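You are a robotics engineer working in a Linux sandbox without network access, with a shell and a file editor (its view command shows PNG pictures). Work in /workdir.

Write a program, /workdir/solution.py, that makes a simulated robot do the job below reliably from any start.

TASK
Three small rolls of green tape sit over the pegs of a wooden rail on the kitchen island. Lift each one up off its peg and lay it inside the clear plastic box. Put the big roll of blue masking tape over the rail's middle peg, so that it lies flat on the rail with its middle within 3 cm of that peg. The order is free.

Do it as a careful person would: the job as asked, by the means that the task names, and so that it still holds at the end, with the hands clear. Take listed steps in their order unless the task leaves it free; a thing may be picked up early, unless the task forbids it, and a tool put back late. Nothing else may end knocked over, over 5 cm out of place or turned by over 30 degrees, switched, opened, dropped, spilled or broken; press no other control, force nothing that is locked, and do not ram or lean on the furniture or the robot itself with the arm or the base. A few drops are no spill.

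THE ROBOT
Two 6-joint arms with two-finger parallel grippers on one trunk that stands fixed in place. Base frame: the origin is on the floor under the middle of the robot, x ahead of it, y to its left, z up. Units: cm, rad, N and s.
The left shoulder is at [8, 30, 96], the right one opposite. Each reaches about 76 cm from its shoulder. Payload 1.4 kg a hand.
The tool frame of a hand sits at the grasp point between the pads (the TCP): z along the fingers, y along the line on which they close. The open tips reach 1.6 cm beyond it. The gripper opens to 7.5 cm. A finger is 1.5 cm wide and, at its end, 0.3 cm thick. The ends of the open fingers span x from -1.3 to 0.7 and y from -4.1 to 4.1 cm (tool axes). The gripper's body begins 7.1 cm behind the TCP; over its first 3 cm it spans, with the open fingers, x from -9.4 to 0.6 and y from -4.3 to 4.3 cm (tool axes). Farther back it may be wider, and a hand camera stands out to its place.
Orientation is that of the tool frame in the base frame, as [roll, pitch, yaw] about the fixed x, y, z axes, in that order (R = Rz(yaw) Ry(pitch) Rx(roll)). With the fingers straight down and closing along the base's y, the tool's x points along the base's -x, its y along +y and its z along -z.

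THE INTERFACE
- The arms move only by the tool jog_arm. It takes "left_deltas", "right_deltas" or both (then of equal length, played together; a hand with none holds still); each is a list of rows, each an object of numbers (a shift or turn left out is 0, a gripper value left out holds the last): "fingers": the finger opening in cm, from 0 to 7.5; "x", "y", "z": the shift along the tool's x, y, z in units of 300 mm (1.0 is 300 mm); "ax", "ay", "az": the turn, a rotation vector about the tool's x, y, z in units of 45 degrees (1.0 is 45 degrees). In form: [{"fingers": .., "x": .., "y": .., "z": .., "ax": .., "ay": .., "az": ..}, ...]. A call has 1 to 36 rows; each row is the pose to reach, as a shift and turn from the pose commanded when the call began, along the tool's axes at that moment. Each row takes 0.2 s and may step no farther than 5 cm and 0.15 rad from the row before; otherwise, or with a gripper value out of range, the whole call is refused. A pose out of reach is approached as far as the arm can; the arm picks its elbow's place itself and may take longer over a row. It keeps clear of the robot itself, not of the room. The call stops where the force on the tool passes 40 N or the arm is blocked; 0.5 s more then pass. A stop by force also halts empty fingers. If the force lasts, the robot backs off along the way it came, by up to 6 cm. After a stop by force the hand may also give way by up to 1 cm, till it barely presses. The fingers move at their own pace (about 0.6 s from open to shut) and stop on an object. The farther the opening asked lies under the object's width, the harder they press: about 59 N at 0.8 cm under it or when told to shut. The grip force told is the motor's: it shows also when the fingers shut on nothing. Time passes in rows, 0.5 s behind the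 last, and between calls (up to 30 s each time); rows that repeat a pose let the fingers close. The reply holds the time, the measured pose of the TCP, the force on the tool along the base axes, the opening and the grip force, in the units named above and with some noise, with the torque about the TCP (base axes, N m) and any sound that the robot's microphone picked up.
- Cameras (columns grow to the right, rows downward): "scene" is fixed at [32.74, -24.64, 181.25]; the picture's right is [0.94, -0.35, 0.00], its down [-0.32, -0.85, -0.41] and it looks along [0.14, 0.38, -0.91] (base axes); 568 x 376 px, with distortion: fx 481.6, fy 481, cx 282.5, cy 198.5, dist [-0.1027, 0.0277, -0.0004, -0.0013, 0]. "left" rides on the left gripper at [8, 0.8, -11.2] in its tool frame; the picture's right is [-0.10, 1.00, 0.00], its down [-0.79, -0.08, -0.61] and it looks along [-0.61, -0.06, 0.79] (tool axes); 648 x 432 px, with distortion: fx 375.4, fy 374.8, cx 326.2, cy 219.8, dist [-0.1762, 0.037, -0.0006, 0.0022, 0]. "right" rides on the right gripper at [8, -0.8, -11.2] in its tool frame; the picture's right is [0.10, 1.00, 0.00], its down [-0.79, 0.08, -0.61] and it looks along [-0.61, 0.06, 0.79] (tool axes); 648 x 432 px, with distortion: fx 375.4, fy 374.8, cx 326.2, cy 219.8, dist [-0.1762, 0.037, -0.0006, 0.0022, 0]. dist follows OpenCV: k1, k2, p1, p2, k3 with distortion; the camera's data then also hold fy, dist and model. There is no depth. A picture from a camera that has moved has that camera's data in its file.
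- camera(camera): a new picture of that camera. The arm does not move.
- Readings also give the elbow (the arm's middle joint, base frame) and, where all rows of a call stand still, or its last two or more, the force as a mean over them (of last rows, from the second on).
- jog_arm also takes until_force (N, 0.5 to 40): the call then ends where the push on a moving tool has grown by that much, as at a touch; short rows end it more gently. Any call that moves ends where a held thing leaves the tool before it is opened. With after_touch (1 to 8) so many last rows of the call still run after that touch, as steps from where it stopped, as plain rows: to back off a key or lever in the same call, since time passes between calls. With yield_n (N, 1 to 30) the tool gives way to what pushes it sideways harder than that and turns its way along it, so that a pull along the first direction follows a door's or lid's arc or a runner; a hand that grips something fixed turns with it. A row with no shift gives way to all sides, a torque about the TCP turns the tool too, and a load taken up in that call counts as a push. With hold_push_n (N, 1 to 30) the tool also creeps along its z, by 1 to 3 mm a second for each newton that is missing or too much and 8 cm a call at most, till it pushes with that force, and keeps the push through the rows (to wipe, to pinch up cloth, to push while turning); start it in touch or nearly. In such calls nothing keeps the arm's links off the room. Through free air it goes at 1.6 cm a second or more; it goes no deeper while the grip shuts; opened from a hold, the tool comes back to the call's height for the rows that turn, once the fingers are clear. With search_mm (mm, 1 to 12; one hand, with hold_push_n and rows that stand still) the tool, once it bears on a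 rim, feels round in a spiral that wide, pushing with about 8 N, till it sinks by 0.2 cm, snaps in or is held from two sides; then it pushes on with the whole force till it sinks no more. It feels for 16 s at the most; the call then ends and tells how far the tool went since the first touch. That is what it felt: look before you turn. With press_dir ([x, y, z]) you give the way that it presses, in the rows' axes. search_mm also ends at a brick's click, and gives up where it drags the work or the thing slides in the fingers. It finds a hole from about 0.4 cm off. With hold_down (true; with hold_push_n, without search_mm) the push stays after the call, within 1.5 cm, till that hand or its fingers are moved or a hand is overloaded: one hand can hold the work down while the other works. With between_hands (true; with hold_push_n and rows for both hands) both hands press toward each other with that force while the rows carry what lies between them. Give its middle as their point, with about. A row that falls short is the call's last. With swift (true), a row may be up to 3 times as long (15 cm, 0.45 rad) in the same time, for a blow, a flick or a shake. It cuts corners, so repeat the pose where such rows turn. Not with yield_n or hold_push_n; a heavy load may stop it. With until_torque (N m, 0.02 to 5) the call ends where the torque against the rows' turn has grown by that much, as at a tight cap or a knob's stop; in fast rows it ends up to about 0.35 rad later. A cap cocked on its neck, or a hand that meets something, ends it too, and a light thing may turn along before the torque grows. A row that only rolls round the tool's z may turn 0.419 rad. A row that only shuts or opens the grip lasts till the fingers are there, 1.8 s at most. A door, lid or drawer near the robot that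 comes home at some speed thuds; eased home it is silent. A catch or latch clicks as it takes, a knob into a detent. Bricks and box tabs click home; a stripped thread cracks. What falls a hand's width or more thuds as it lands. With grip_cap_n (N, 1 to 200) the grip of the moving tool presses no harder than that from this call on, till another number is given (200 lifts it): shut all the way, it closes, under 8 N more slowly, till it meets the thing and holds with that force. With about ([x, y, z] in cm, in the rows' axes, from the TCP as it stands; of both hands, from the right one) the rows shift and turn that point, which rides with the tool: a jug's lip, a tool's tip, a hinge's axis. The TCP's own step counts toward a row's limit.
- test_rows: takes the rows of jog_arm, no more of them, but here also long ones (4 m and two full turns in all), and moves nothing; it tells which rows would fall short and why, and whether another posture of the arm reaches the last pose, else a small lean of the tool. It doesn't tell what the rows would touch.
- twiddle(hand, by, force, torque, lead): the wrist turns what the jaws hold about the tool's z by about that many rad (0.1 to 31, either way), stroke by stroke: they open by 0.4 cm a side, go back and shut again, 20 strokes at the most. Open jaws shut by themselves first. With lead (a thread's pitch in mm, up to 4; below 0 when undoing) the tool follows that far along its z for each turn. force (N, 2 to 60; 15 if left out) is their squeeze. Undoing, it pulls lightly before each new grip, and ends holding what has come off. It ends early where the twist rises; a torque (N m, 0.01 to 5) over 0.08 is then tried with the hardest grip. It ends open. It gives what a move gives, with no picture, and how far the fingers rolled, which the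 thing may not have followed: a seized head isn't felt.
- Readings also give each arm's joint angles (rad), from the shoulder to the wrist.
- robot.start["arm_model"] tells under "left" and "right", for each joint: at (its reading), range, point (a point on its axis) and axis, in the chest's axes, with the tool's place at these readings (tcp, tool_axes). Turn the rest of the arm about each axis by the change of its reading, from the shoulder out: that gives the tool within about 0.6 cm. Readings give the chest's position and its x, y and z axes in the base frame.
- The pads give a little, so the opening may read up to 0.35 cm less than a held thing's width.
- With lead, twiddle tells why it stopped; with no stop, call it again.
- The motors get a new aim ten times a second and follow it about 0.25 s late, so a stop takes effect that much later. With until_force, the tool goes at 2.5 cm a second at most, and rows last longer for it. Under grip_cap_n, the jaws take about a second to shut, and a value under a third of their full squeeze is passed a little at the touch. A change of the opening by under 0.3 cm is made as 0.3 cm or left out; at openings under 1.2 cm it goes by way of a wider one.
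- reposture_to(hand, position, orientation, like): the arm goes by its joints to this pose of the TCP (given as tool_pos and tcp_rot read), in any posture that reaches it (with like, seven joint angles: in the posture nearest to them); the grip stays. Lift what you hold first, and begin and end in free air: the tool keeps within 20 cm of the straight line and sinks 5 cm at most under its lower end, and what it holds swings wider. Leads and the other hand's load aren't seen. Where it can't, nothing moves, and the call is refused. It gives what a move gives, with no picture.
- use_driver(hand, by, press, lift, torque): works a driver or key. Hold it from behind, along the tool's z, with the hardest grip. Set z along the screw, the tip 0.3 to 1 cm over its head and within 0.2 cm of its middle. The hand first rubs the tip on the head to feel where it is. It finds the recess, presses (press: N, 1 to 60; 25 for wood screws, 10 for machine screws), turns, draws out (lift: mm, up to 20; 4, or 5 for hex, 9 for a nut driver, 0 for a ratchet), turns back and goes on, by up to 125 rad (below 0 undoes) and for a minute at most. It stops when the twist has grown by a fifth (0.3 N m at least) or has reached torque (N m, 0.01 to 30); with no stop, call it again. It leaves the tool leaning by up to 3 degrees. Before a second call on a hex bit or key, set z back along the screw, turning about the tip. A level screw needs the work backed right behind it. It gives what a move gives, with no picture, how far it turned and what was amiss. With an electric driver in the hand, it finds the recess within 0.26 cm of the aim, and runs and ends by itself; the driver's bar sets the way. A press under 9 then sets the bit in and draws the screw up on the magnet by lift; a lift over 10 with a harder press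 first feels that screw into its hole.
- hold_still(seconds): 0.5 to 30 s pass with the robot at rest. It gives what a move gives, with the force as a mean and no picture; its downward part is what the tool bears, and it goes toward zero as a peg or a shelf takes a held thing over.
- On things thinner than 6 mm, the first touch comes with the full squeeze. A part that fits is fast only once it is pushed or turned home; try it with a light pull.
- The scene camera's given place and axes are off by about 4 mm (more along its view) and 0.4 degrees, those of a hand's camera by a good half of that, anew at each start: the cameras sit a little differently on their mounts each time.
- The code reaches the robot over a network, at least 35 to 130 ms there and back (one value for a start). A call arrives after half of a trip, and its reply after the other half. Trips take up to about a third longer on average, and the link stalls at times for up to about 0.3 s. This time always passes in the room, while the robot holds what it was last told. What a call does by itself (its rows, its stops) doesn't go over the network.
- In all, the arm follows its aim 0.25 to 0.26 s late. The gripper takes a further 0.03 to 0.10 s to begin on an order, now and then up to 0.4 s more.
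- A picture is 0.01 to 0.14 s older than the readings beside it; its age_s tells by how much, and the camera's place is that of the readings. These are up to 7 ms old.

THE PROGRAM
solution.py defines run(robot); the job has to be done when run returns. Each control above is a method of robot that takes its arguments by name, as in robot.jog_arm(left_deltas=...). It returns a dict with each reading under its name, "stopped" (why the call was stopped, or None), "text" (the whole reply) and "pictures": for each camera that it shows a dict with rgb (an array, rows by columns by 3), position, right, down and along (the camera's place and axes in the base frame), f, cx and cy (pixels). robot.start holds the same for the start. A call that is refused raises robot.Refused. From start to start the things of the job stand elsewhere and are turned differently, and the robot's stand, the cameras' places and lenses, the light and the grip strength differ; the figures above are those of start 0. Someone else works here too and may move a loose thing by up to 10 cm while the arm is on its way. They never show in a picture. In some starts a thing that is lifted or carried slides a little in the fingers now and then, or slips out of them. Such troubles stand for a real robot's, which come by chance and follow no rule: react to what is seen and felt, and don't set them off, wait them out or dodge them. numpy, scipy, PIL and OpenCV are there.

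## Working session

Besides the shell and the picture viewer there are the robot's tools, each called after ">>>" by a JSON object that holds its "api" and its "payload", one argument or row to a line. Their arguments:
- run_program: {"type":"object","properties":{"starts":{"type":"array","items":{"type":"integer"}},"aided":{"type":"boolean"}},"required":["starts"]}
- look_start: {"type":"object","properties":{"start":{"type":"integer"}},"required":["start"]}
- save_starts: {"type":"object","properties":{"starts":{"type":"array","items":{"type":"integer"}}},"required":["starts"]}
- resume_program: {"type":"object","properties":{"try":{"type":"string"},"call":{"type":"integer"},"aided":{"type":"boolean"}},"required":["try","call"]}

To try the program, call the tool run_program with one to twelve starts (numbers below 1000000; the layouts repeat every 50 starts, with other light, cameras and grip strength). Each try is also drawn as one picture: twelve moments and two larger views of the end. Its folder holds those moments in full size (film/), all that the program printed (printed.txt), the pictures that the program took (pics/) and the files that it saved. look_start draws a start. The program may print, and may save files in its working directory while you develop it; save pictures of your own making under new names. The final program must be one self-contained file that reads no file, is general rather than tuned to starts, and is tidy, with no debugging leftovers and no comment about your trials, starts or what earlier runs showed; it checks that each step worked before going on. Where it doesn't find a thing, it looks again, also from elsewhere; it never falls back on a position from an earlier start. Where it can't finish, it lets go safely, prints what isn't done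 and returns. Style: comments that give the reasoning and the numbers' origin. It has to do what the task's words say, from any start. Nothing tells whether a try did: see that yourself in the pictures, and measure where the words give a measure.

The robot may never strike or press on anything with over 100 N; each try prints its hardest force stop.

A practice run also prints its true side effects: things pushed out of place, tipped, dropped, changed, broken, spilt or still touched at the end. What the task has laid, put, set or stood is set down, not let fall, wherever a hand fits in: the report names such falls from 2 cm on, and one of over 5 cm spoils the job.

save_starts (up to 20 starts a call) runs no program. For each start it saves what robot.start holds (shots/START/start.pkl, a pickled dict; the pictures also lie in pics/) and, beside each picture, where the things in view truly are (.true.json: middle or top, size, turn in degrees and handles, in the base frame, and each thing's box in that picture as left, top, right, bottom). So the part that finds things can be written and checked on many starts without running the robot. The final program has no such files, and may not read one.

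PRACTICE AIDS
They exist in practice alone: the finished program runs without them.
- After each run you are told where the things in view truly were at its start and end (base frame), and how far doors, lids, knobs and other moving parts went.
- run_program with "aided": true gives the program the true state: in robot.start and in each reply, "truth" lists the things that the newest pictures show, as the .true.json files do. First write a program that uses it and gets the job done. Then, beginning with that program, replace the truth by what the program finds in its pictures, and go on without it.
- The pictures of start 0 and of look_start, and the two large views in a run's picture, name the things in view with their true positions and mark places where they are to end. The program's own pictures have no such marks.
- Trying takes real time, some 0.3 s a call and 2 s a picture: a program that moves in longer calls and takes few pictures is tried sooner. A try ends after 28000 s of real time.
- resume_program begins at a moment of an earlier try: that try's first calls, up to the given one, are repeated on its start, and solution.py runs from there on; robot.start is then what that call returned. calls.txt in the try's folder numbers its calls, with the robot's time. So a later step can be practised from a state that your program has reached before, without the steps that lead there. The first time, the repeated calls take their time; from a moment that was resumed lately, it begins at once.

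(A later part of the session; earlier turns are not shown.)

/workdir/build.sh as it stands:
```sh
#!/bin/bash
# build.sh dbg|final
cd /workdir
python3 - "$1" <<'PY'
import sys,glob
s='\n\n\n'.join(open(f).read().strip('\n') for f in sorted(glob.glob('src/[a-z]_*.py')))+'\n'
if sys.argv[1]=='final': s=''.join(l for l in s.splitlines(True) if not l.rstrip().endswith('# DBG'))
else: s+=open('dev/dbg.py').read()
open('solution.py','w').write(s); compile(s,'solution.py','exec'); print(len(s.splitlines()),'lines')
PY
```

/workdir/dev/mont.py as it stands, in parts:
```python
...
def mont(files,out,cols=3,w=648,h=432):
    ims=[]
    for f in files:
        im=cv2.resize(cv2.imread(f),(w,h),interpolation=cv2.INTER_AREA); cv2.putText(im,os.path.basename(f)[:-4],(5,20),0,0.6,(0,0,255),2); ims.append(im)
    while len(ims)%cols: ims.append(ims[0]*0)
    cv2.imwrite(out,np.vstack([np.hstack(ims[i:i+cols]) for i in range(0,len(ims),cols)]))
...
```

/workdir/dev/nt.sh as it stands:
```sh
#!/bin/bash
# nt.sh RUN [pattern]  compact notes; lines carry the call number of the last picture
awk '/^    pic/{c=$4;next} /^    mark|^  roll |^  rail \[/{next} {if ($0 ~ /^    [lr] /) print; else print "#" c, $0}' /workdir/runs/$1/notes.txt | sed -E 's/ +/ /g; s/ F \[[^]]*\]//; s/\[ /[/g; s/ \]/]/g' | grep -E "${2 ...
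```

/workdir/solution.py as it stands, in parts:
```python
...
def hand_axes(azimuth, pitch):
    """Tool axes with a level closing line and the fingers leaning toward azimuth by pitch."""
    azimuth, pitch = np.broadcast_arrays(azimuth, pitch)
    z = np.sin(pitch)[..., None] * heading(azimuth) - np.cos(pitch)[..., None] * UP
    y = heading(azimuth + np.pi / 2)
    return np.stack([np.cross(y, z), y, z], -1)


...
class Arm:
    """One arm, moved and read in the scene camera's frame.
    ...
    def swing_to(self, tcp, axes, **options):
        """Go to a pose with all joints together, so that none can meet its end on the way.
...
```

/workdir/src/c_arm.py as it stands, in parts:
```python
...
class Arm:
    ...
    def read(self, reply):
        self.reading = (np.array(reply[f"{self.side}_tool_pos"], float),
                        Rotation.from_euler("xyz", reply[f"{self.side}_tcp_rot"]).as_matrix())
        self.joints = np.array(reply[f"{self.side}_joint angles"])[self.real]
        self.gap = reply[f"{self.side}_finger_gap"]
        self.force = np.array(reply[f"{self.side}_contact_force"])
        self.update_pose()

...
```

>>> {"api": "resume_program", "payload": {
  "try": "013_start18",
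  "call": 248,
  "aided": true
}}

```text
start 18: the program crashed; ended at 398 s after 1 calls; force stops 0; side effects: none; picture: runs/014_start18/film.png
truly, at the start (base frame, cm): insulating tape middle [62.0, 9.5, 93.5], turned -90.0 degrees; food box top [48.3, -10.7, 89.2], turned -86.0 degrees; insulating tape middle [62.0, -6.5, 93.5], turned -90.0 degrees; insulating tape middle [62.0, 1.5, 93.5], turned -90.0 degrees; masking tape roll middle [45.4, 10.1, 90.6], turned -115.0 degrees; dowelled rail middle [62.0, 1.5, 90.7], turned -90.0 degrees; food box middle [48.3, -10.7, 91.8], turned -86.0 degrees; soft-face mallet middle [50.5, -35.0, 90.6], turned 0.0 degrees; dowel 3 middle [62.0, -6.5, 93.8], slid to 0.0 (shut -0.1, open 1.5); dowel 1 middle [62.0, 9.5, 93.8], slid to 0.0 (shut -0.1, open 1.5); dowel 2 middle [62.0, 1.5, 93.8], slid to 0.0 (shut -0.1, open 1.5)
truly, at the end (base frame, cm): insulating tape middle [48.9, -14.5, 90.1], turned -90.0 degrees; food box top [48.3, -10.8, 89.2], turned -82.0 degrees; insulating tape middle [48.4, -10.8, 92.0], turned -144.0 degrees; insulating tape middle [48.0, -7.3, 90.1], turned -69.0 degrees; masking tape roll middle [61.9, 1.8, 94.4], turned -126.0 degrees; dowelled rail middle [62.0, 1.5, 90.7], turned -90.0 degrees; dowel 3 middle [62.0, -6.5, 93.8], slid to 0.0 (shut -0.1, open 1.5); food box middle [48.3, -10.8, 91.8], turned -82.0 degrees; soft-face mallet middle [50.5, -35.0, 90.6], turned 0.0 degrees
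truly, parts that move: dowel 3 slides from -1 (shut) to 15 (open) mm: 0 at the start, 0 to 0 on the way, 0 at the end; dowel 1 slides from -1 (shut) to 15 (open) mm: 0 at the start, 0 to 0 on the way, 0 at the end; dowel 2 slides from -1 (shut) to 15 (open) mm: 0 at the start, 0 to 0 on the way, 0 at the end
Traceback (most recent call last):
  File "solution.py", line 1578, in run
    show('start')
    ~~~~^^^^^^^^^
  File "solution.py", line 1577, in show
    print(tag, r['t'], r['left_tool_pos'], [(x['name'][:4],x['centre'],x['tilt']) for x in r['truth'] if x['name'] in ('food box','masking tape roll','dowelled rail','insulating tape') and 'centre' in x])
               ~^^^^^
KeyError: 't'
```

```bash
cd /workdir; cat > dev/probe.py <<'EOF'

def run(robot):
    def show(tag):
        r=robot.camera(camera='scene')
        print(tag, r.get('left_tool_pos'), [(x['name'][:4],x['centre'],x['tilt']) for x in r['truth'] if x['name'] in ('food box','masking tape roll','dowelled rail') and 'centre' in x])
    show('start')
    robot.camera(camera='left')
    a=Arm(robot,'left')
    play=a.play
    def slow(poses,**k):
        for i in range(0,len(poses),3):
            play(poses[i:i+3],**k); show(f'row {i} {a.tcp}')
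        return True
    a.play=slow
    a.swing_to(np.array([24,46,104.]),hand_axes(0.8,0.45),fingers=7.5); show('parked')
EOF
./build.sh dbg; cat dev/probe.py >> solution.py
```

```text
1572 lines
```

>>> {"api": "resume_program", "payload": {
  "try": "013_start18",
  "call": 248,
  "aided": true
}}

```text
start 18: the program ran to its end; ended at 411 s after 23 calls; force stops 0; side effects: none; picture: runs/015_start18/film.png
truly, at the start (base frame, cm): insulating tape middle [62.0, 9.5, 93.5], turned -90.0 degrees; food box top [48.3, -10.7, 89.2], turned -86.0 degrees; insulating tape middle [62.0, -6.5, 93.5], turned -90.0 degrees; insulating tape middle [62.0, 1.5, 93.5], turned -90.0 degrees; masking tape roll middle [45.4, 10.1, 90.6], turned -115.0 degrees; dowelled rail middle [62.0, 1.5, 90.7], turned -90.0 degrees; food box middle [48.3, -10.7, 91.8], turned -86.0 degrees; soft-face mallet middle [50.5, -35.0, 90.6], turned 0.0 degrees; dowel 3 middle [62.0, -6.5, 93.8], slid to 0.0 (shut -0.1, open 1.5); dowel 1 middle [62.0, 9.5, 93.8], slid to 0.0 (shut -0.1, open 1.5); dowel 2 middle [62.0, 1.5, 93.8], slid to 0.0 (shut -0.1, open 1.5)
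truly, at the end (base frame, cm): insulating tape middle [48.9, -14.5, 90.1], turned -90.0 degrees; food box top [48.3, -10.8, 89.2], turned -82.0 degrees; insulating tape middle [48.4, -10.8, 92.0], turned -144.0 degrees; insulating tape middle [48.0, -7.3, 90.1], turned -69.0 degrees; masking tape roll middle [60.6, 5.7, 94.4], turned -143.0 degrees; dowelled rail middle [61.8, 2.6, 90.7], turned -90.0 degrees; soft-face mallet middle [50.5, -35.0, 90.6], turned 0.0 degrees; food box middle [48.3, -10.8, 91.8], turned -82.0 degrees
truly, parts that move: dowel 3 slides from -1 (shut) to 15 (open) mm: 0 at the start, 0 to 0 on the way, 0 at the end; dowel 1 slides from -1 (shut) to 15 (open) mm: 0 at the start, 0 to 0 on the way, 0 at the end; dowel 2 slides from -1 (shut) to 15 (open) mm: 0 at the start, 0 to 0 on the way, 0 at the end
start None [('mask', [61.9, 1.8, 94.4], 0), ('dowe', [62.0, 1.5, 90.7], 0), ('food', [48.3, -10.8, 91.8], 0)]
row 0 [57.77 -0.21 95.77] None [('mask', [61.9, 1.8, 94.4], 0), ('dowe', [62.0, 1.5, 90.7], 0), ('food', [48.3, -10.8, 91.8], 0)]
row 3 [58.35  3.01 96.29] None [('mask', [61.1, 3.4, 94.4], 0), ('dowe', [62.0, 1.5, 90.7], 0), ('food', [48.3, -10.8, 91.8], 0)]
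row 6 [58.61 11.79 99.87] None [('mask', [60.6, 5.7, 94.4], 0), ('dowe', [61.8, 2.6, 90.7], 0), ('food', [48.3, -10.8, 91.8], 0)]
row 9 [ 56.2   22.28 103.59] None [('mask', [60.6, 5.7, 94.4], 0), ('dowe', [61.8, 2.6, 90.7], 0), ('food', [48.3, -10.8, 91.8], 0)]
row 12 [ 50.45  32.43 106.68] None [('mask', [60.6, 5.7, 94.4], 0), ('dowe', [61.8, 2.6, 90.7], 0), ('food', [48.3, -10.8, 91.8], 0)]
row 15 [ 42.41  39.8  108.3 ] None [('mask', [60.6, 5.7, 94.4], 0), ('dowe', [61.8, 2.6, 90.7], 0), ('food', [48.3, -10.8, 91.8], 0)]
row 18 [ 34.04  43.66 108.47] None [('mask', [60.6, 5.7, 94.4], 0), ('dowe', [61.8, 2.6, 90.7], 0), ('food', [48.3, -10.8, 91.8], 0)]
row 21 [ 27.34  44.91 107.55] None [('mask', [60.6, 5.7, 94.4], 0), ('dowe', [61.8, 2.6, 90.7], 0), ('food', [48.3, -10.8, 91.8], 0)]
row 24 [ 23.27  45.09 106.58] None [('mask', [60.6, 5.7, 94.4], 0), ('dowe', [61.8, 2.6, 90.7], 0), ('food', [48.3, -10.8, 91.8], 0)]
row 27 [ 23.9   45.72 104.07] None [('mask', [60.6, 5.7, 94.4], 0), ('dowe', [61.8, 2.6, 90.7], 0), ('food', [48.3, -10.8, 91.8], 0)]
parked None [('mask', [60.6, 5.7, 94.4], 0), ('dowe', [61.8, 2.6, 90.7], 0), ('food', [48.3, -10.8, 91.8], 0)]
```

```bash
cd /workdir; ls runs/015_start18/pics | head -30; cat runs/015_start18/notes.txt | head -30; cat runs/015_start18/pics/*left.json | head -60 | tr -d '\n '; echo; grep learn runs/013_start18/notes.txt | tail -12
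```

```text
290_scene.json
290_scene.png
291_left.json
291_left.png
293_scene.json
293_scene.png
295_scene.json
295_scene.png
297_scene.json
297_scene.png
299_scene.json
299_scene.png
301_scene.json
301_scene.png
303_scene.json
303_scene.png
305_scene.json
305_scene.png
307_scene.json
307_scene.png
309_scene.json
309_scene.png
311_scene.json
311_scene.png
312_scene.json
312_scene.png
    l 3 at [57.77 -0.21 95.77] lag [ 0.27 -0.14  0.15] F [ 7.4 -4.2  3.1] gap 7.49  
    l 3 at [58.35  3.01 96.29] lag [ 0.22 -0.55 -0.9 ] F [13.  -6.8  2.5] gap 7.49  
    l 3 at [58.61 11.79 99.87] lag [ 0.3  -0.28 -0.7 ] F [12.1 -3.3  4.3] gap 7.49  
    l 3 at [ 56.2   22.28 103.59] lag [ 0.31 -0.3  -0.64] F [ 1.  -0.7 -0.5] gap 7.49  
    l 3 at [ 50.45  32.43 106.68] lag [ 0.31 -0.15 -0.45] F [ 5.4 -0.5  3.1] gap 7.49  
    l 3 at [ 42.41  39.8  108.3 ] lag [ 0.33 -0.13 -0.31] F [6.1 1.2 4.2] gap 7.49  
    l 3 at [ 34.04  43.66 108.47] lag [ 0.26 -0.23 -0.13] F [4.8 0.9 3.7] gap 7.49  
    l 3 at [ 27.34  44.91 107.55] lag [ 0.21 -0.29 -0.09] F [1.8 0.5 2.5] gap 7.49  
    l 3 at [ 23.27  45.09 106.58] lag [ 0.11 -0.18 -0.01] F [3.  0.6 1.4] gap 7.49  
    l 3 at [ 23.9   45.72 104.07] lag [-0.1  -0.28  0.07] F [0.7 0.5 1. ] gap 7.49  
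{"position":[49.31,7.3,101.64],"right":[0.6428,0.7617,0.0813],"down":[0.029,-0.1303,0.991],"along":[0.7654,-0.6348,-0.1059],"f":375.4,"cx":326.2,"cy":219.8,"fy":374.8,"dist":[-0.1762,0.037,-0.0006,0.0022,0],"model":"radial","age_s":0.026}
    learn 0.67 [0.99] [-0.03 -1.3   3.17 -2.48  0.45  2.37] [ 1.84 -0.46 -0.76]
    learn 0.42 [0.99] [-0.04 -1.73  4.04 -3.07  0.34  2.44] [ 1.9  -0.51 -0.95]
    learn 0.30 [1.] [-0.07 -2.07  4.7  -3.52  0.16  2.56] [ 1.9  -0.53 -1.1 ]
    learn 0.17 [1.] [-0.1  -2.18  4.98 -3.61  0.1   2.64] [ 1.89 -0.51 -1.18]
    learn 0.13 [1.] [-0.12 -2.4   5.35 -3.88  0.04  2.64] [ 1.84 -0.48 -1.23]
    learn 0.09 [1.] [-0.14 -2.52  5.58 -4.02  0.    2.68] [ 1.82 -0.47 -1.28]
    learn 0.07 [1.] [-0.11 -2.54  5.63 -4.05  0.02  2.55] [ 1.84 -0.49 -1.29]
    learn 0.10 [1.] [-0.13 -2.69  5.89 -4.27  0.03  2.65] [ 1.83 -0.47 -1.33]
    learn 0.07 [1.] [-0.15 -2.64  5.82 -4.13 -0.04  2.68] [ 1.81 -0.46 -1.33]
    learn 0.05 [1.] [-0.15 -2.67  5.86 -4.18  0.02  2.73] [ 1.8  -0.44 -1.33]
    learn 0.02 [1.] [-0.15 -2.71  5.93 -4.24  0.01  2.71] [ 1.8  -0.44 -1.34]
    learn 0.03 [1.] [-0.15 -2.63  5.8  -4.1   0.01  2.71] [ 1.79 -0.44 -1.33]
```

```bash
cd /workdir; python3 - <<'EOF'
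import sys; sys.path.insert(0,'dev'); from mont import mont
d='runs/015_start18/pics/'
mont([d+f for f in ('290_scene.png','291_left.png','293_scene.png','295_scene.png')],'out/m.png',2,640,426)
EOF
grep -n "^    l " runs/013_start18/notes.txt | sed -n '/60.68 -1.2 /,+3p' | cut -c1-200; python3 -c "
import json,glob
print(open('/workdir/runs/013_start18/calls.txt').read().splitlines()[245:250])"
```

```text
489:    l 5 at [60.68 -1.2  95.81] lag [ 0.01 -0.07  0.5 ] F [-7.1  3.5 -1.3] gap 2.77  
490:    l 6 at [ 60.63  -1.21 100.4 ] lag [-0.07  0.1   0.35] F [ 4.8 -3.  -0.2] gap 2.77  
491:    l 31 at [ 24.02  46.06 104.29] lag [0.02 0.06 0.28] F [0.3 0.8 2.4] gap 7.49  
502:    l 12 at [ 35.81  35.94 114.02] lag [-0.11 -0.04  0.02] F [-0.8 -0.2 -1.1] gap 7.49  
['246 394.8 s camera', '247 396.4 s jog_arm', '248 398.1 s jog_arm', '249 404.9 s jog_arm', '250 405.0 s camera']
```

View /workdir/out/m.png

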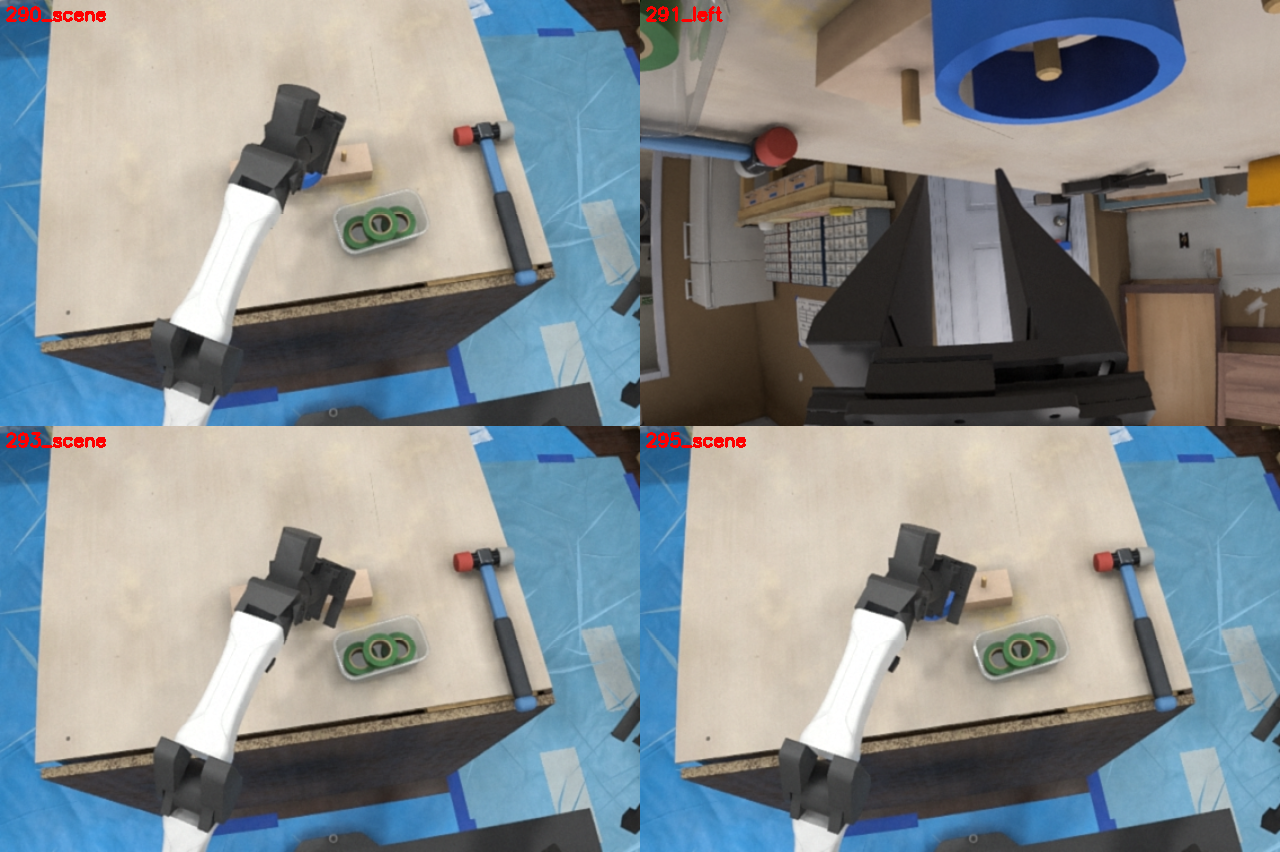

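```bash
cd /workdir; cat > dev/steps.py <<'EOF'
import re,sys,glob,numpy as np
np.set_printoptions(precision=2,suppress=True,linewidth=200)
def V(s): return np.array([float(x) for x in s.split()])
for f in sorted(glob.glob(f'runs/{sys.argv[1]}*/notes.txt')):
    L=open(f).read().splitlines(); prev=None; seq=[]
    for l in L:
        m=re.match(r'\s+([lr]) (\d+) at \[(.*?)\] lag \[(.*?)\]',l)
        if m:
            p,g=V(m[3]),V(m[4])
            if prev is not None: seq.append((p[2]-prev[0][2]-(g[2]-prev[1][2]),p[2]-prev[0][2],g[2]))
            prev=(p,g)
        elif 'confirm' in l: seq=[]
        elif 'learn' in l: prev=None if False else prev
        elif 'closer' in l: print(f.split('/')[1],' '.join(f'{a:.1f}>{b:.1f}({c:.1f})' for a,b,c in seq),'|',re.sub(' +',' ',l)); seq=[]
        elif 'grasp miss' in l: print('       then',' '.join(f'{a:.1f}>{b:.1f}({c:.1f})' for a,b,c in seq),re.sub(' +',' ',l))
EOF
python3 dev/steps.py 013 | cut -c1-170 | head -110
```

```text
013_start0 -2.3>-2.6(0.4) -0.9>-0.5(0.9) -0.5>-0.5(0.9) |  closer [-0.05 0.13 -0.04] [ 0. -0.] 0.84
       then   grasp miss [ 0.12 -0.06 0.04]
013_start0 -2.1>-1.6(0.6) -1.4>-1.4(0.7) |  closer [-0.08 -0.02 0.03] [0. 0.] 0.97
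       then   grasp miss [0. 0.02 0.01]
013_start0 -2.3>-2.8(-0.2) -0.7>-0.1(0.4) -0.6>-0.7(0.2) |  closer [-0.02 0.13 -0.07] [ 0. -0.] 0.80
       then   grasp miss [ 0.05 -0.12 -0.04]
013_start0 -2.2>-1.6(-0.6) -1.4>-1.0(-0.2) -0.4>-0.4(-0.2) |  closer [-0.03 0.04 -0.05] [0. 0.] 0.98
       then   grasp miss [-0.14 -0.03 0.04]
013_start0 -2.1>-3.1(-1.4) -0.7>-0.4(-1.1) -0.3>-0.3(-1.1) |  closer [-0.09 0.04 -0.06] [-0.01 -0. ] 0.76
       then   grasp miss [0.08 0.02 0.09]
013_start0 -2.1>-1.7(0.1) -1.2>-1.1(0.2) |  closer [-0.03 0.06 -0.05] [-0. -0.] 0.94
       then   grasp miss [-0.13 0. 0.11]
013_start0 -2.1>-1.8(0.3) -1.3>-1.3(0.2) |  closer [-0.01 -0. -0.01] [-0.01 0. ] 1.00
       then   grasp miss [-0.01 0.02 -0.04]
013_start18 -2.2>-2.9(-0.7) |  closer [0.02 0.04 0.02] [-0. -0.] 0.98
       then   grasp miss [ 0.08 -0.07 -0.02]
013_start18 -2.2>-1.8(0.7) -1.7>-1.7(0.7) |  closer [-0.06 -0.04 -0.01] [ 0. -0.] 0.90
       then   grasp miss [0.03 0.06 0.01]
013_start18 -2.1>-1.7(-0.4) -2.0>-0.9(0.8) -1.3>-1.2(0.8) |  closer [ 0.12 0.06 -0.2 ] [ 0. -0.] 1.00
       then   grasp miss [ 0.05 -0.02 0.24]
013_start18 -2.0>-1.2(0.6) -2.0>-2.1(0.5) -0.5>-0.7(0.3) |  closer [ 0.03 0.1 -0.1 ] [-0. -0.] 1.00
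       then   grasp miss [ 0.04 -0.18 -0.15]
013_start18 -1.9>-2.0(0.6) -1.5>-2.9(-0.8) |  closer [0.66 1.94 0.78] [-0.01 -0.1 ] 1.00
       then 2.1>2.8(-0.1) -0.6>0.0(0.5)  grasp miss [-0.03 0.04 0.64]
013_start18 -2.0>-1.2(0.0) -2.0>-1.6(0.4) -0.7>-1.4(-0.2) |  closer [-0.07 0.21 -0.09] [-0.01 -0.02] 0.97
       then 0.6>-0.1(-0.9) 0.6>0.7(-0.7)  grasp miss [0.04 0.15 0.09]
013_start18 -2.0>-1.2(0.1) -2.0>-1.4(0.7) -1.0>-1.2(0.5) |  closer [ 0.07 0.04 -0.21] [ 0. -0.] 1.00
       then   grasp miss [ 0.11 -0.1 -0.07]
013_start18 -2.1>-1.8(0.6) -1.4>-1.4(0.5) |  closer [ 0.13 0.06 -0.01] [-0. -0.] 1.00
       then   grasp miss [-0.06 -0.08 -0.02]
013_start2 -2.2>-2.3(-1.1) -0.3>-0.1(-0.9) -0.2>0.2(-0.6) -0.4>0.0(-0.2) -0.4>0.2(0.3) -0.5>-0.1(0.8) -0.4>-0.3(0.8) |  closer [0. 0. 0.] [0. 0.] 0.00
013_start2 -2.1>-2.5(-1.0) -0.4>-0.3(-1.0) |  closer [-0.99 1.34 0.51] [-0.02 -0.03] 0.43
       then   grasp miss [ 0.12 -0.01 0.01]
013_start2 -2.1>-0.8(0.4) -2.0>-1.6(0.8) -1.5>-1.6(0.8) |  closer [ 0.04 0.02 -0.15] [0. 0.] 1.00
       then   grasp miss [0.02 0.05 0.11]
013_start2 -2.1>-1.8(-1.0) -0.5>-0.3(-0.7) -0.2>-0.3(-0.8) |  closer [-0.03 -0.23 -0.06] [0.01 0. ] 1.00
       then 0.0>0.0(-0.9)  grasp miss [-0.11 0.13 -0.02]
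013_start2 -2.0>-1.9(-0.3) -0.8>-1.0(-0.5) |  closer [0.04 0.06 0.01] [-0. -0.] 1.00
       then   grasp miss [-0.06 -0.02 -0.21]
013_start2 -2.2>-3.5(-0.9) |  closer [0. 0.09 0.08] [ 0. -0.] 1.00
       then 0.3>-0.0(-1.1) 0.3>0.0(-1.4)  grasp miss [-0.1 -0.03 -0.25]
013_start2 -2.1>-1.9(0.3) -0.8>-1.0(0.0) |  closer [-0.01 -0. -0.01] [ 0. -0.] 1.00
       then 0.2>0.0(-0.2)  grasp miss [-0.03 0.02 -0.23]
013_start2 -2.3>-1.8(0.6) -1.1>-1.1(0.6) |  closer [-0.01 -0.04 -0.05] [-0. -0.] 1.00
       then   grasp miss [0.02 0.03 0.02]
013_start29 -2.1>-3.4(-0.6) -0.2>-0.2(-0.5) |  closer [0.15 0.02 0.11] [-0. -0.] 0.72
       then   grasp miss [ 0.2 -0.04 0.06]
013_start29 -2.0>-1.8(0.8) -1.7>-1.5(1.0) -0.2>-0.4(0.9) |  closer [-0.06 0.01 -0. ] [0. 0.] 0.83
       then   grasp miss [-0.08 -0.04 -0.16]
013_start29 -2.2>-2.2(0.1) -1.8>-1.0(0.9) -0.8>-1.1(0.6) |  closer [-0.1 0.02 -0.06] [0. 0.] 0.89
       then 0.3>0.0(0.4)  grasp miss [ 0.04 -0.05 -0.22]
013_start29 -2.2>-1.7(-0.2) -1.5>-1.1(0.1) -0.4>-0.1(0.5) -0.3>-0.2(0.5) |  closer [-0.15 0.07 -0.03] [0. 0.] 0.95
       then   grasp miss [ 0.2 -0.1 0.1]
013_start29 -2.1>-2.4(0.4) -1.1>-1.2(0.4) |  closer [-0.14 0.12 0.14] [0. 0.01] 0.40
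       then 0.1>0.0(0.3) 0.1>0.0(0.3)  grasp miss [-0.01 -0.03 -0.05]
013_start29 -2.2>-2.1(0.9) -1.5>-1.6(0.8) |  closer [-0.02 0.04 -0.02] [0. 0.] 0.92
       then   grasp miss [-0.07 -0.01 -0.07]
013_start29 -2.1>-2.2(0.5) -1.0>-1.2(0.4) |  closer [ 0.04 0.1 -0.08] [-0. 0.01] 1.00
       then   grasp miss [-0.13 0.13 -0.06]
013_start29 -2.0>-1.6(-0.6) -1.3>-1.0(-0.3) -0.3>-0.0(0.1) -0.3>-0.2(0.1) |  closer [-0.04 -0.11 -0.02] [ 0. -0.] 0.93
       then   grasp miss [0.04 0.08 0.08]
013_start29 -2.3>-1.4(0.6) -1.2>-1.2(0.5) |  closer [ 0.03 -0.03 -0.08] [ 0. -0.] 0.98
       then   grasp miss [-0. -0.07 0.02]
013_start46 -2.2>-3.3(-0.3) |  closer [0.13 0.02 0.08] [-0.01 -0. ] 1.00
       then   grasp miss [-0.03 -0.1 -0.02]
013_start46 -2.2>-2.5(0.2) -1.0>-1.3(-0.0) |  closer [0.03 0.06 0.04] [-0. 0.] 0.92
       then 0.3>0.0(-0.3) 0.3>0.0(-0.6)  grasp miss [ 0.03 -0.05 -0.26]
013_start46 -2.3>-2.2(-0.9) -0.4>-0.3(-0.9) |  closer [0. 0.01 0.02] [ 0. -0.] 0.80
       then   grasp miss [-0.01 -0.06 0.03]
013_start46 -2.2>-2.1(0.1) -0.6>-0.2(0.5) -0.4>-0.4(0.5) |  closer [ 0.01 0.02 -0.01] [ 0. -0.] 0.87
       then   grasp miss [-0.03 0.01 0.05]
013_start46 -2.2>-3.3(-0.5) |  closer [-0.04 -0.05 0.11] [-0. -0.] 0.83
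       then   grasp miss [ 0.14 0.04 -0.1 ]
013_start46 -2.2>-1.9(0.5) -1.1>-0.9(0.8) -0.2>-0.4(0.6) |  closer [-0.02 0.08 -0.01] [0. 0.] 0.93
       then   grasp miss [-0.03 -0.08 -0.15]
013_start46 -2.3>-2.3(0.6) -1.2>-1.3(0.6) |  closer [-0.03 0. 0. ] [-0. 0.] 1.00
       then   grasp miss [ 0.07 0.03 -0.04]
013_start6 -1.8>-1.8(-0.9) |  closer [ 0.27 -0.27 -0.17] [ 0.05 -0.03] 0.51
       then -0.1>0.0(-0.8)  grasp miss [0.11 0.03 0.03]
013_start6 -2.0>-1.0(0.1) -1.9>-1.5(0.5) -0.4>-0.3(0.5) |  closer [ 0.01 0. -0.08] [ 0. -0.] 0.90
       then   grasp miss [-0.02 0.04 0.15]
013_start6 -2.1>-2.8(-0.8) |  closer [ 0.19 -0.1 -0.18] [ 0.05 -0.02] 0.53
       then 0.1>-0.0(-0.9)  grasp miss [ 0.04 -0.1 -0.13]
013_start6 -2.0>-1.0(0.4) -2.0>-1.6(0.7) -0.9>-0.9(0.7) |  closer [-0.02 -0. -0.15] [0. 0.] 0.90
       then   grasp miss [0.09 0. 0.15]
013_start6 -2.0>-2.4(0.3) -1.0>-1.2(0.1) |  closer [0. 0. 0.] [0. 0.] 0.00
013_start6 -2.1>-2.7(0.2) -0.4>-0.5(0.1) |  closer [ 0.23 -1.56 0.42] [-0.02 -0.01] 0.28
013_start6 -2.1>-3.6(-1.0) |  closer [ 0.06 -0.41 0.11] [-0.01 0.02] 0.34
013_start6 -2.2>-2.2(-1.1) -0.8>-0.8(-1.2) |  closer [ 0.04 -0.41 0.16] [-0.02 0.02] 0.33
013_start6 -2.2>-2.2(-1.1) -0.4>-0.3(-1.0) |  closer [ 0.01 -0.25 0.1 ] [-0.03 0.03] 0.36
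       then   grasp miss [ 0.12 -0.12 0.1 ]
013_start6 -2.2>-2.0(0.5) -1.3>-1.2(0.6) |  closer [ 0. 0.03 -0.05] [ 0. -0.] 0.85
       then   grasp miss [ 0.15 -0.06 0.11]
013_start6 -2.4>-1.6(0.6) -1.0>-1.0(0.6) |  closer [ 0.02 0.07 -0.1 ] [-0. -0.] 1.00
       then   grasp miss [ 0.01 -0.15 0.17]
```

```bash
cd /workdir; dev/nt.sh 013_start18 | awk '/^#13[0-9] /{p=1} /^#16[5-9] /{p=0} p' | cut -c1-200 | head -60
```

```text
#136 TRUTH insu [48.9, -14.5, 90.1] y-90 t0 | insu [62.0, -6.5, 93.5] y-90 t0 | insu [48.0, -7.3, 90.1] y-69 t0 | mask [45.4, 10.1, 90.6] y-115 t0 | food [48.3, -10.8, 91.8] y-82 t0 |
 r 28 at [59.96 -17.94 102.6] lag [0. -0.19 0.65] gap 7.49 
#138 learn 0.47 [1. 0.99 1.] [-0.43 2.12 -2.57 8.04 -0.59 2.66] [3.12 -0.29 -0.3]
#138 confirm [63.43 -6.63 93.56] [-0.08 0.02 0.01] [0. 0.] 0.95
#138 TAKE right green roll [63.51 -6.64 93.55] cost 1.23 hold [-0.78 0. 0.65] pitch 60.00 az 72.12 goal [58. -26. 88.85]
 r 11 at [63.22 -7.45 99.58] lag [0. -0.09 0.7] gap 7.49 
 r 2 at [63.39 -7.35 97.72] lag [-0.09 -0.08 0.66] gap 7.49 
#141 learn 0.65 [0.99 0.99] [-0.51 2.03 -2.53 8.01 -0.73 2.75] [3.12 -0.35 -0.31]
#141 confirm [63.46 -6.58 93.54] [0.04 0.05 -0.02] [-0. 0.] 0.90
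 r 4 at [63.67 -7.38 95.71] lag [0.02 -0.14 0.57] gap 7.49 
 r 3 at [63.36 -7.29 92.81] lag [-0.07 -0.11 -0.79] gap 7.49 
#144 closer [0.66 1.94 0.78] [-0.01 -0.1] 1.00
 r 3 at [63.78 -5.42 95.56] lag [0.12 -0.11 -0.1] gap 7.49 
 r 2 at [63.85 -5.4 95.61] lag [-0.01 -0.13 0.51] gap 7.49 
#144 grasp miss [-0.03 0.04 0.64]
 r 7 at [63.88 -5.31 95.76] lag [0.04 -0.03 0.66] gap 0.00 
 r 5 at [63.86 -5.31 95.6] lag [0.04 -0.03 0.49] gap 7.49 
#144 TROUBLE the fingers didn't close on the roll as they should
 r 3 at [63. -5.48 100.15] lag [0. -0.13 0.2] gap 7.49 
 r 28 at [24.03 -45.98 103.99] lag [0.03 0.03 0.] gap 7.49 
#151 TRUTH insu [48.9, -14.5, 90.1] y-90 t0 | insu [61.9, -7.0, 93.5] y-90 t0 | insu [48.0, -7.3, 90.1] y-69 t0 | mask [45.4, 10.1, 90.6] y-115 t0 | food [48.3, -10.8, 91.8] y-82 t0 |
 r 28 at [59.67 -17.9 101.62] lag [-0.29 -0.29 -0.43] gap 7.49 
#153 learn 1.23 [1. 0.99 1.] [-0.46 3.13 -3.57 9.34 -0.58 2.57] [2.78 -0.34 -0.63]
#153 confirm [63.37 -7.16 93.58] [-0.06 0.04 0.03] [0. 0.] 0.96
#153 TAKE right green roll [63.43 -7.2 93.55] cost 1.23 hold [-0.78 0. 0.65] pitch 60.00 az 71.67 goal [58. -26. 88.85]
 r 10 at [63.14 -8.07 99.5] lag [-0. -0.18 0.63] gap 7.49 
 r 2 at [63.53 -7.9 97.89] lag [0.1 -0.19 0.77] gap 7.49 
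 r 2 at [63.15 -7.82 96.74] lag [0.11 -0.1 -0.23] gap 7.49 
#157 learn 2.78 [0.99 0.93] [-0.46 2.83 -4.24 9.36 -0.8 2.31] [3.03 -0.45 -0.54]
#157 confirm [63.4 -7.22 93.43] [0.03 -0.06 -0.14] [-0. 0.] 0.96
 r 2 at [63.1 -7.9 96.86] lag [0.06 -0.04 -0.94] gap 7.49 
 r 2 at [63.12 -7.92 97.7] lag [0.05 -0.02 -0.77] gap 7.49 
#160 learn 0.47 [0.99 0.95] [-0.44 2.93 -4.47 9.58 -0.93 2.17] [3.09 -0.49 -0.51]
#160 confirm [63.43 -7.24 93.55] [0.03 -0.03 0.12] [-0. 0.] 0.91
 r 4 at [63.54 -7.92 96.52] lag [0.03 0.02 0.01] gap 7.49 
 r 4 at [63.59 -7.98 94.91] lag [0.08 -0.01 0.42] gap 7.49 
 r 3 at [63.22 -8.05 93.52] lag [-0. -0.08 -0.25] gap 7.49 
#164 closer [-0.07 0.21 -0.09] [-0.01 -0.02] 0.97
 r 2 at [63.19 -7.88 93.46] lag [0.17 -0.19 -0.88] gap 7.49 
 r 2 at [62.99 -7.68 94.2] lag [0.11 -0.1 -0.74] gap 7.49 
#164 grasp miss [0.04 0.15 0.09]
 r 7 at [62.98 -7.67 94.26] lag [0.08 -0.09 -0.67] gap 5.98 
 r 6 at [62.1 -7.76 98.3] lag [0.06 -0.12 -1.31] gap 5.98 
 r 2 at [62.74 -7.69 101.07] lag [-0.05 -0.14 0.8] gap 5.98 
 r 3 at [63.08 -7.64 98.42] lag [-0.2 -0.11 0.15] gap 5.98 
#171 hold [-0.26 -0.02 -0.03] [-0.01 -0.01] 0.88 gap 5.98
#171 LAY [58. -26. 88.85] cost 0.74 tilt 10.00 az 4.42
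 r 18 at [57.33 -25.9 99.59] lag [-0.28 0.11 0.03] gap 5.98 
#173 hold [0.16 -0.01 -0.01] [0.01 0.] 0.97 gap 5.98
 r 4 at [57.94 -25.96 97.97] lag [-0.16 0.2 0.46] gap 5.98 
 r 4 at [57.85 -26.07 95.82] lag [-0.08 0.19 0.39] gap 5.98 
 r 4 at [57.77 -26.11 93.74] lag [-0.09 0.14 0.38] gap 5.98 
 r 4 at [57.76 -26.09 91.67] lag [-0.11 0.13 0.4] gap 5.98 
 r 3 at [57.74 -25.98 91.07] lag [0.02 0.18 0.73] gap 5.98 
 r 2 at [57.76 -26.05 91.04] lag [0.31 0.15 0.99] gap 5.98 
 r 2 at [57.77 -26.05 91.03] lag [0.59 0.13 1.26] gap 5.98 
 r 2 at [57.78 -25.95 91.03] lag [0.88 0.2 1.54] gap 5.98 
 r 2 at [57.79 -25.99 91.02] lag [1.19 0.23 1.79] gap 5.98 
#173 lay miss [0.36 -0.01 -0.03] lag [1.19 0.23 1.79]
 r 2 at [57.41 -25.93 91.26] lag [-0. 0.12 0.43] gap 5.98 
```

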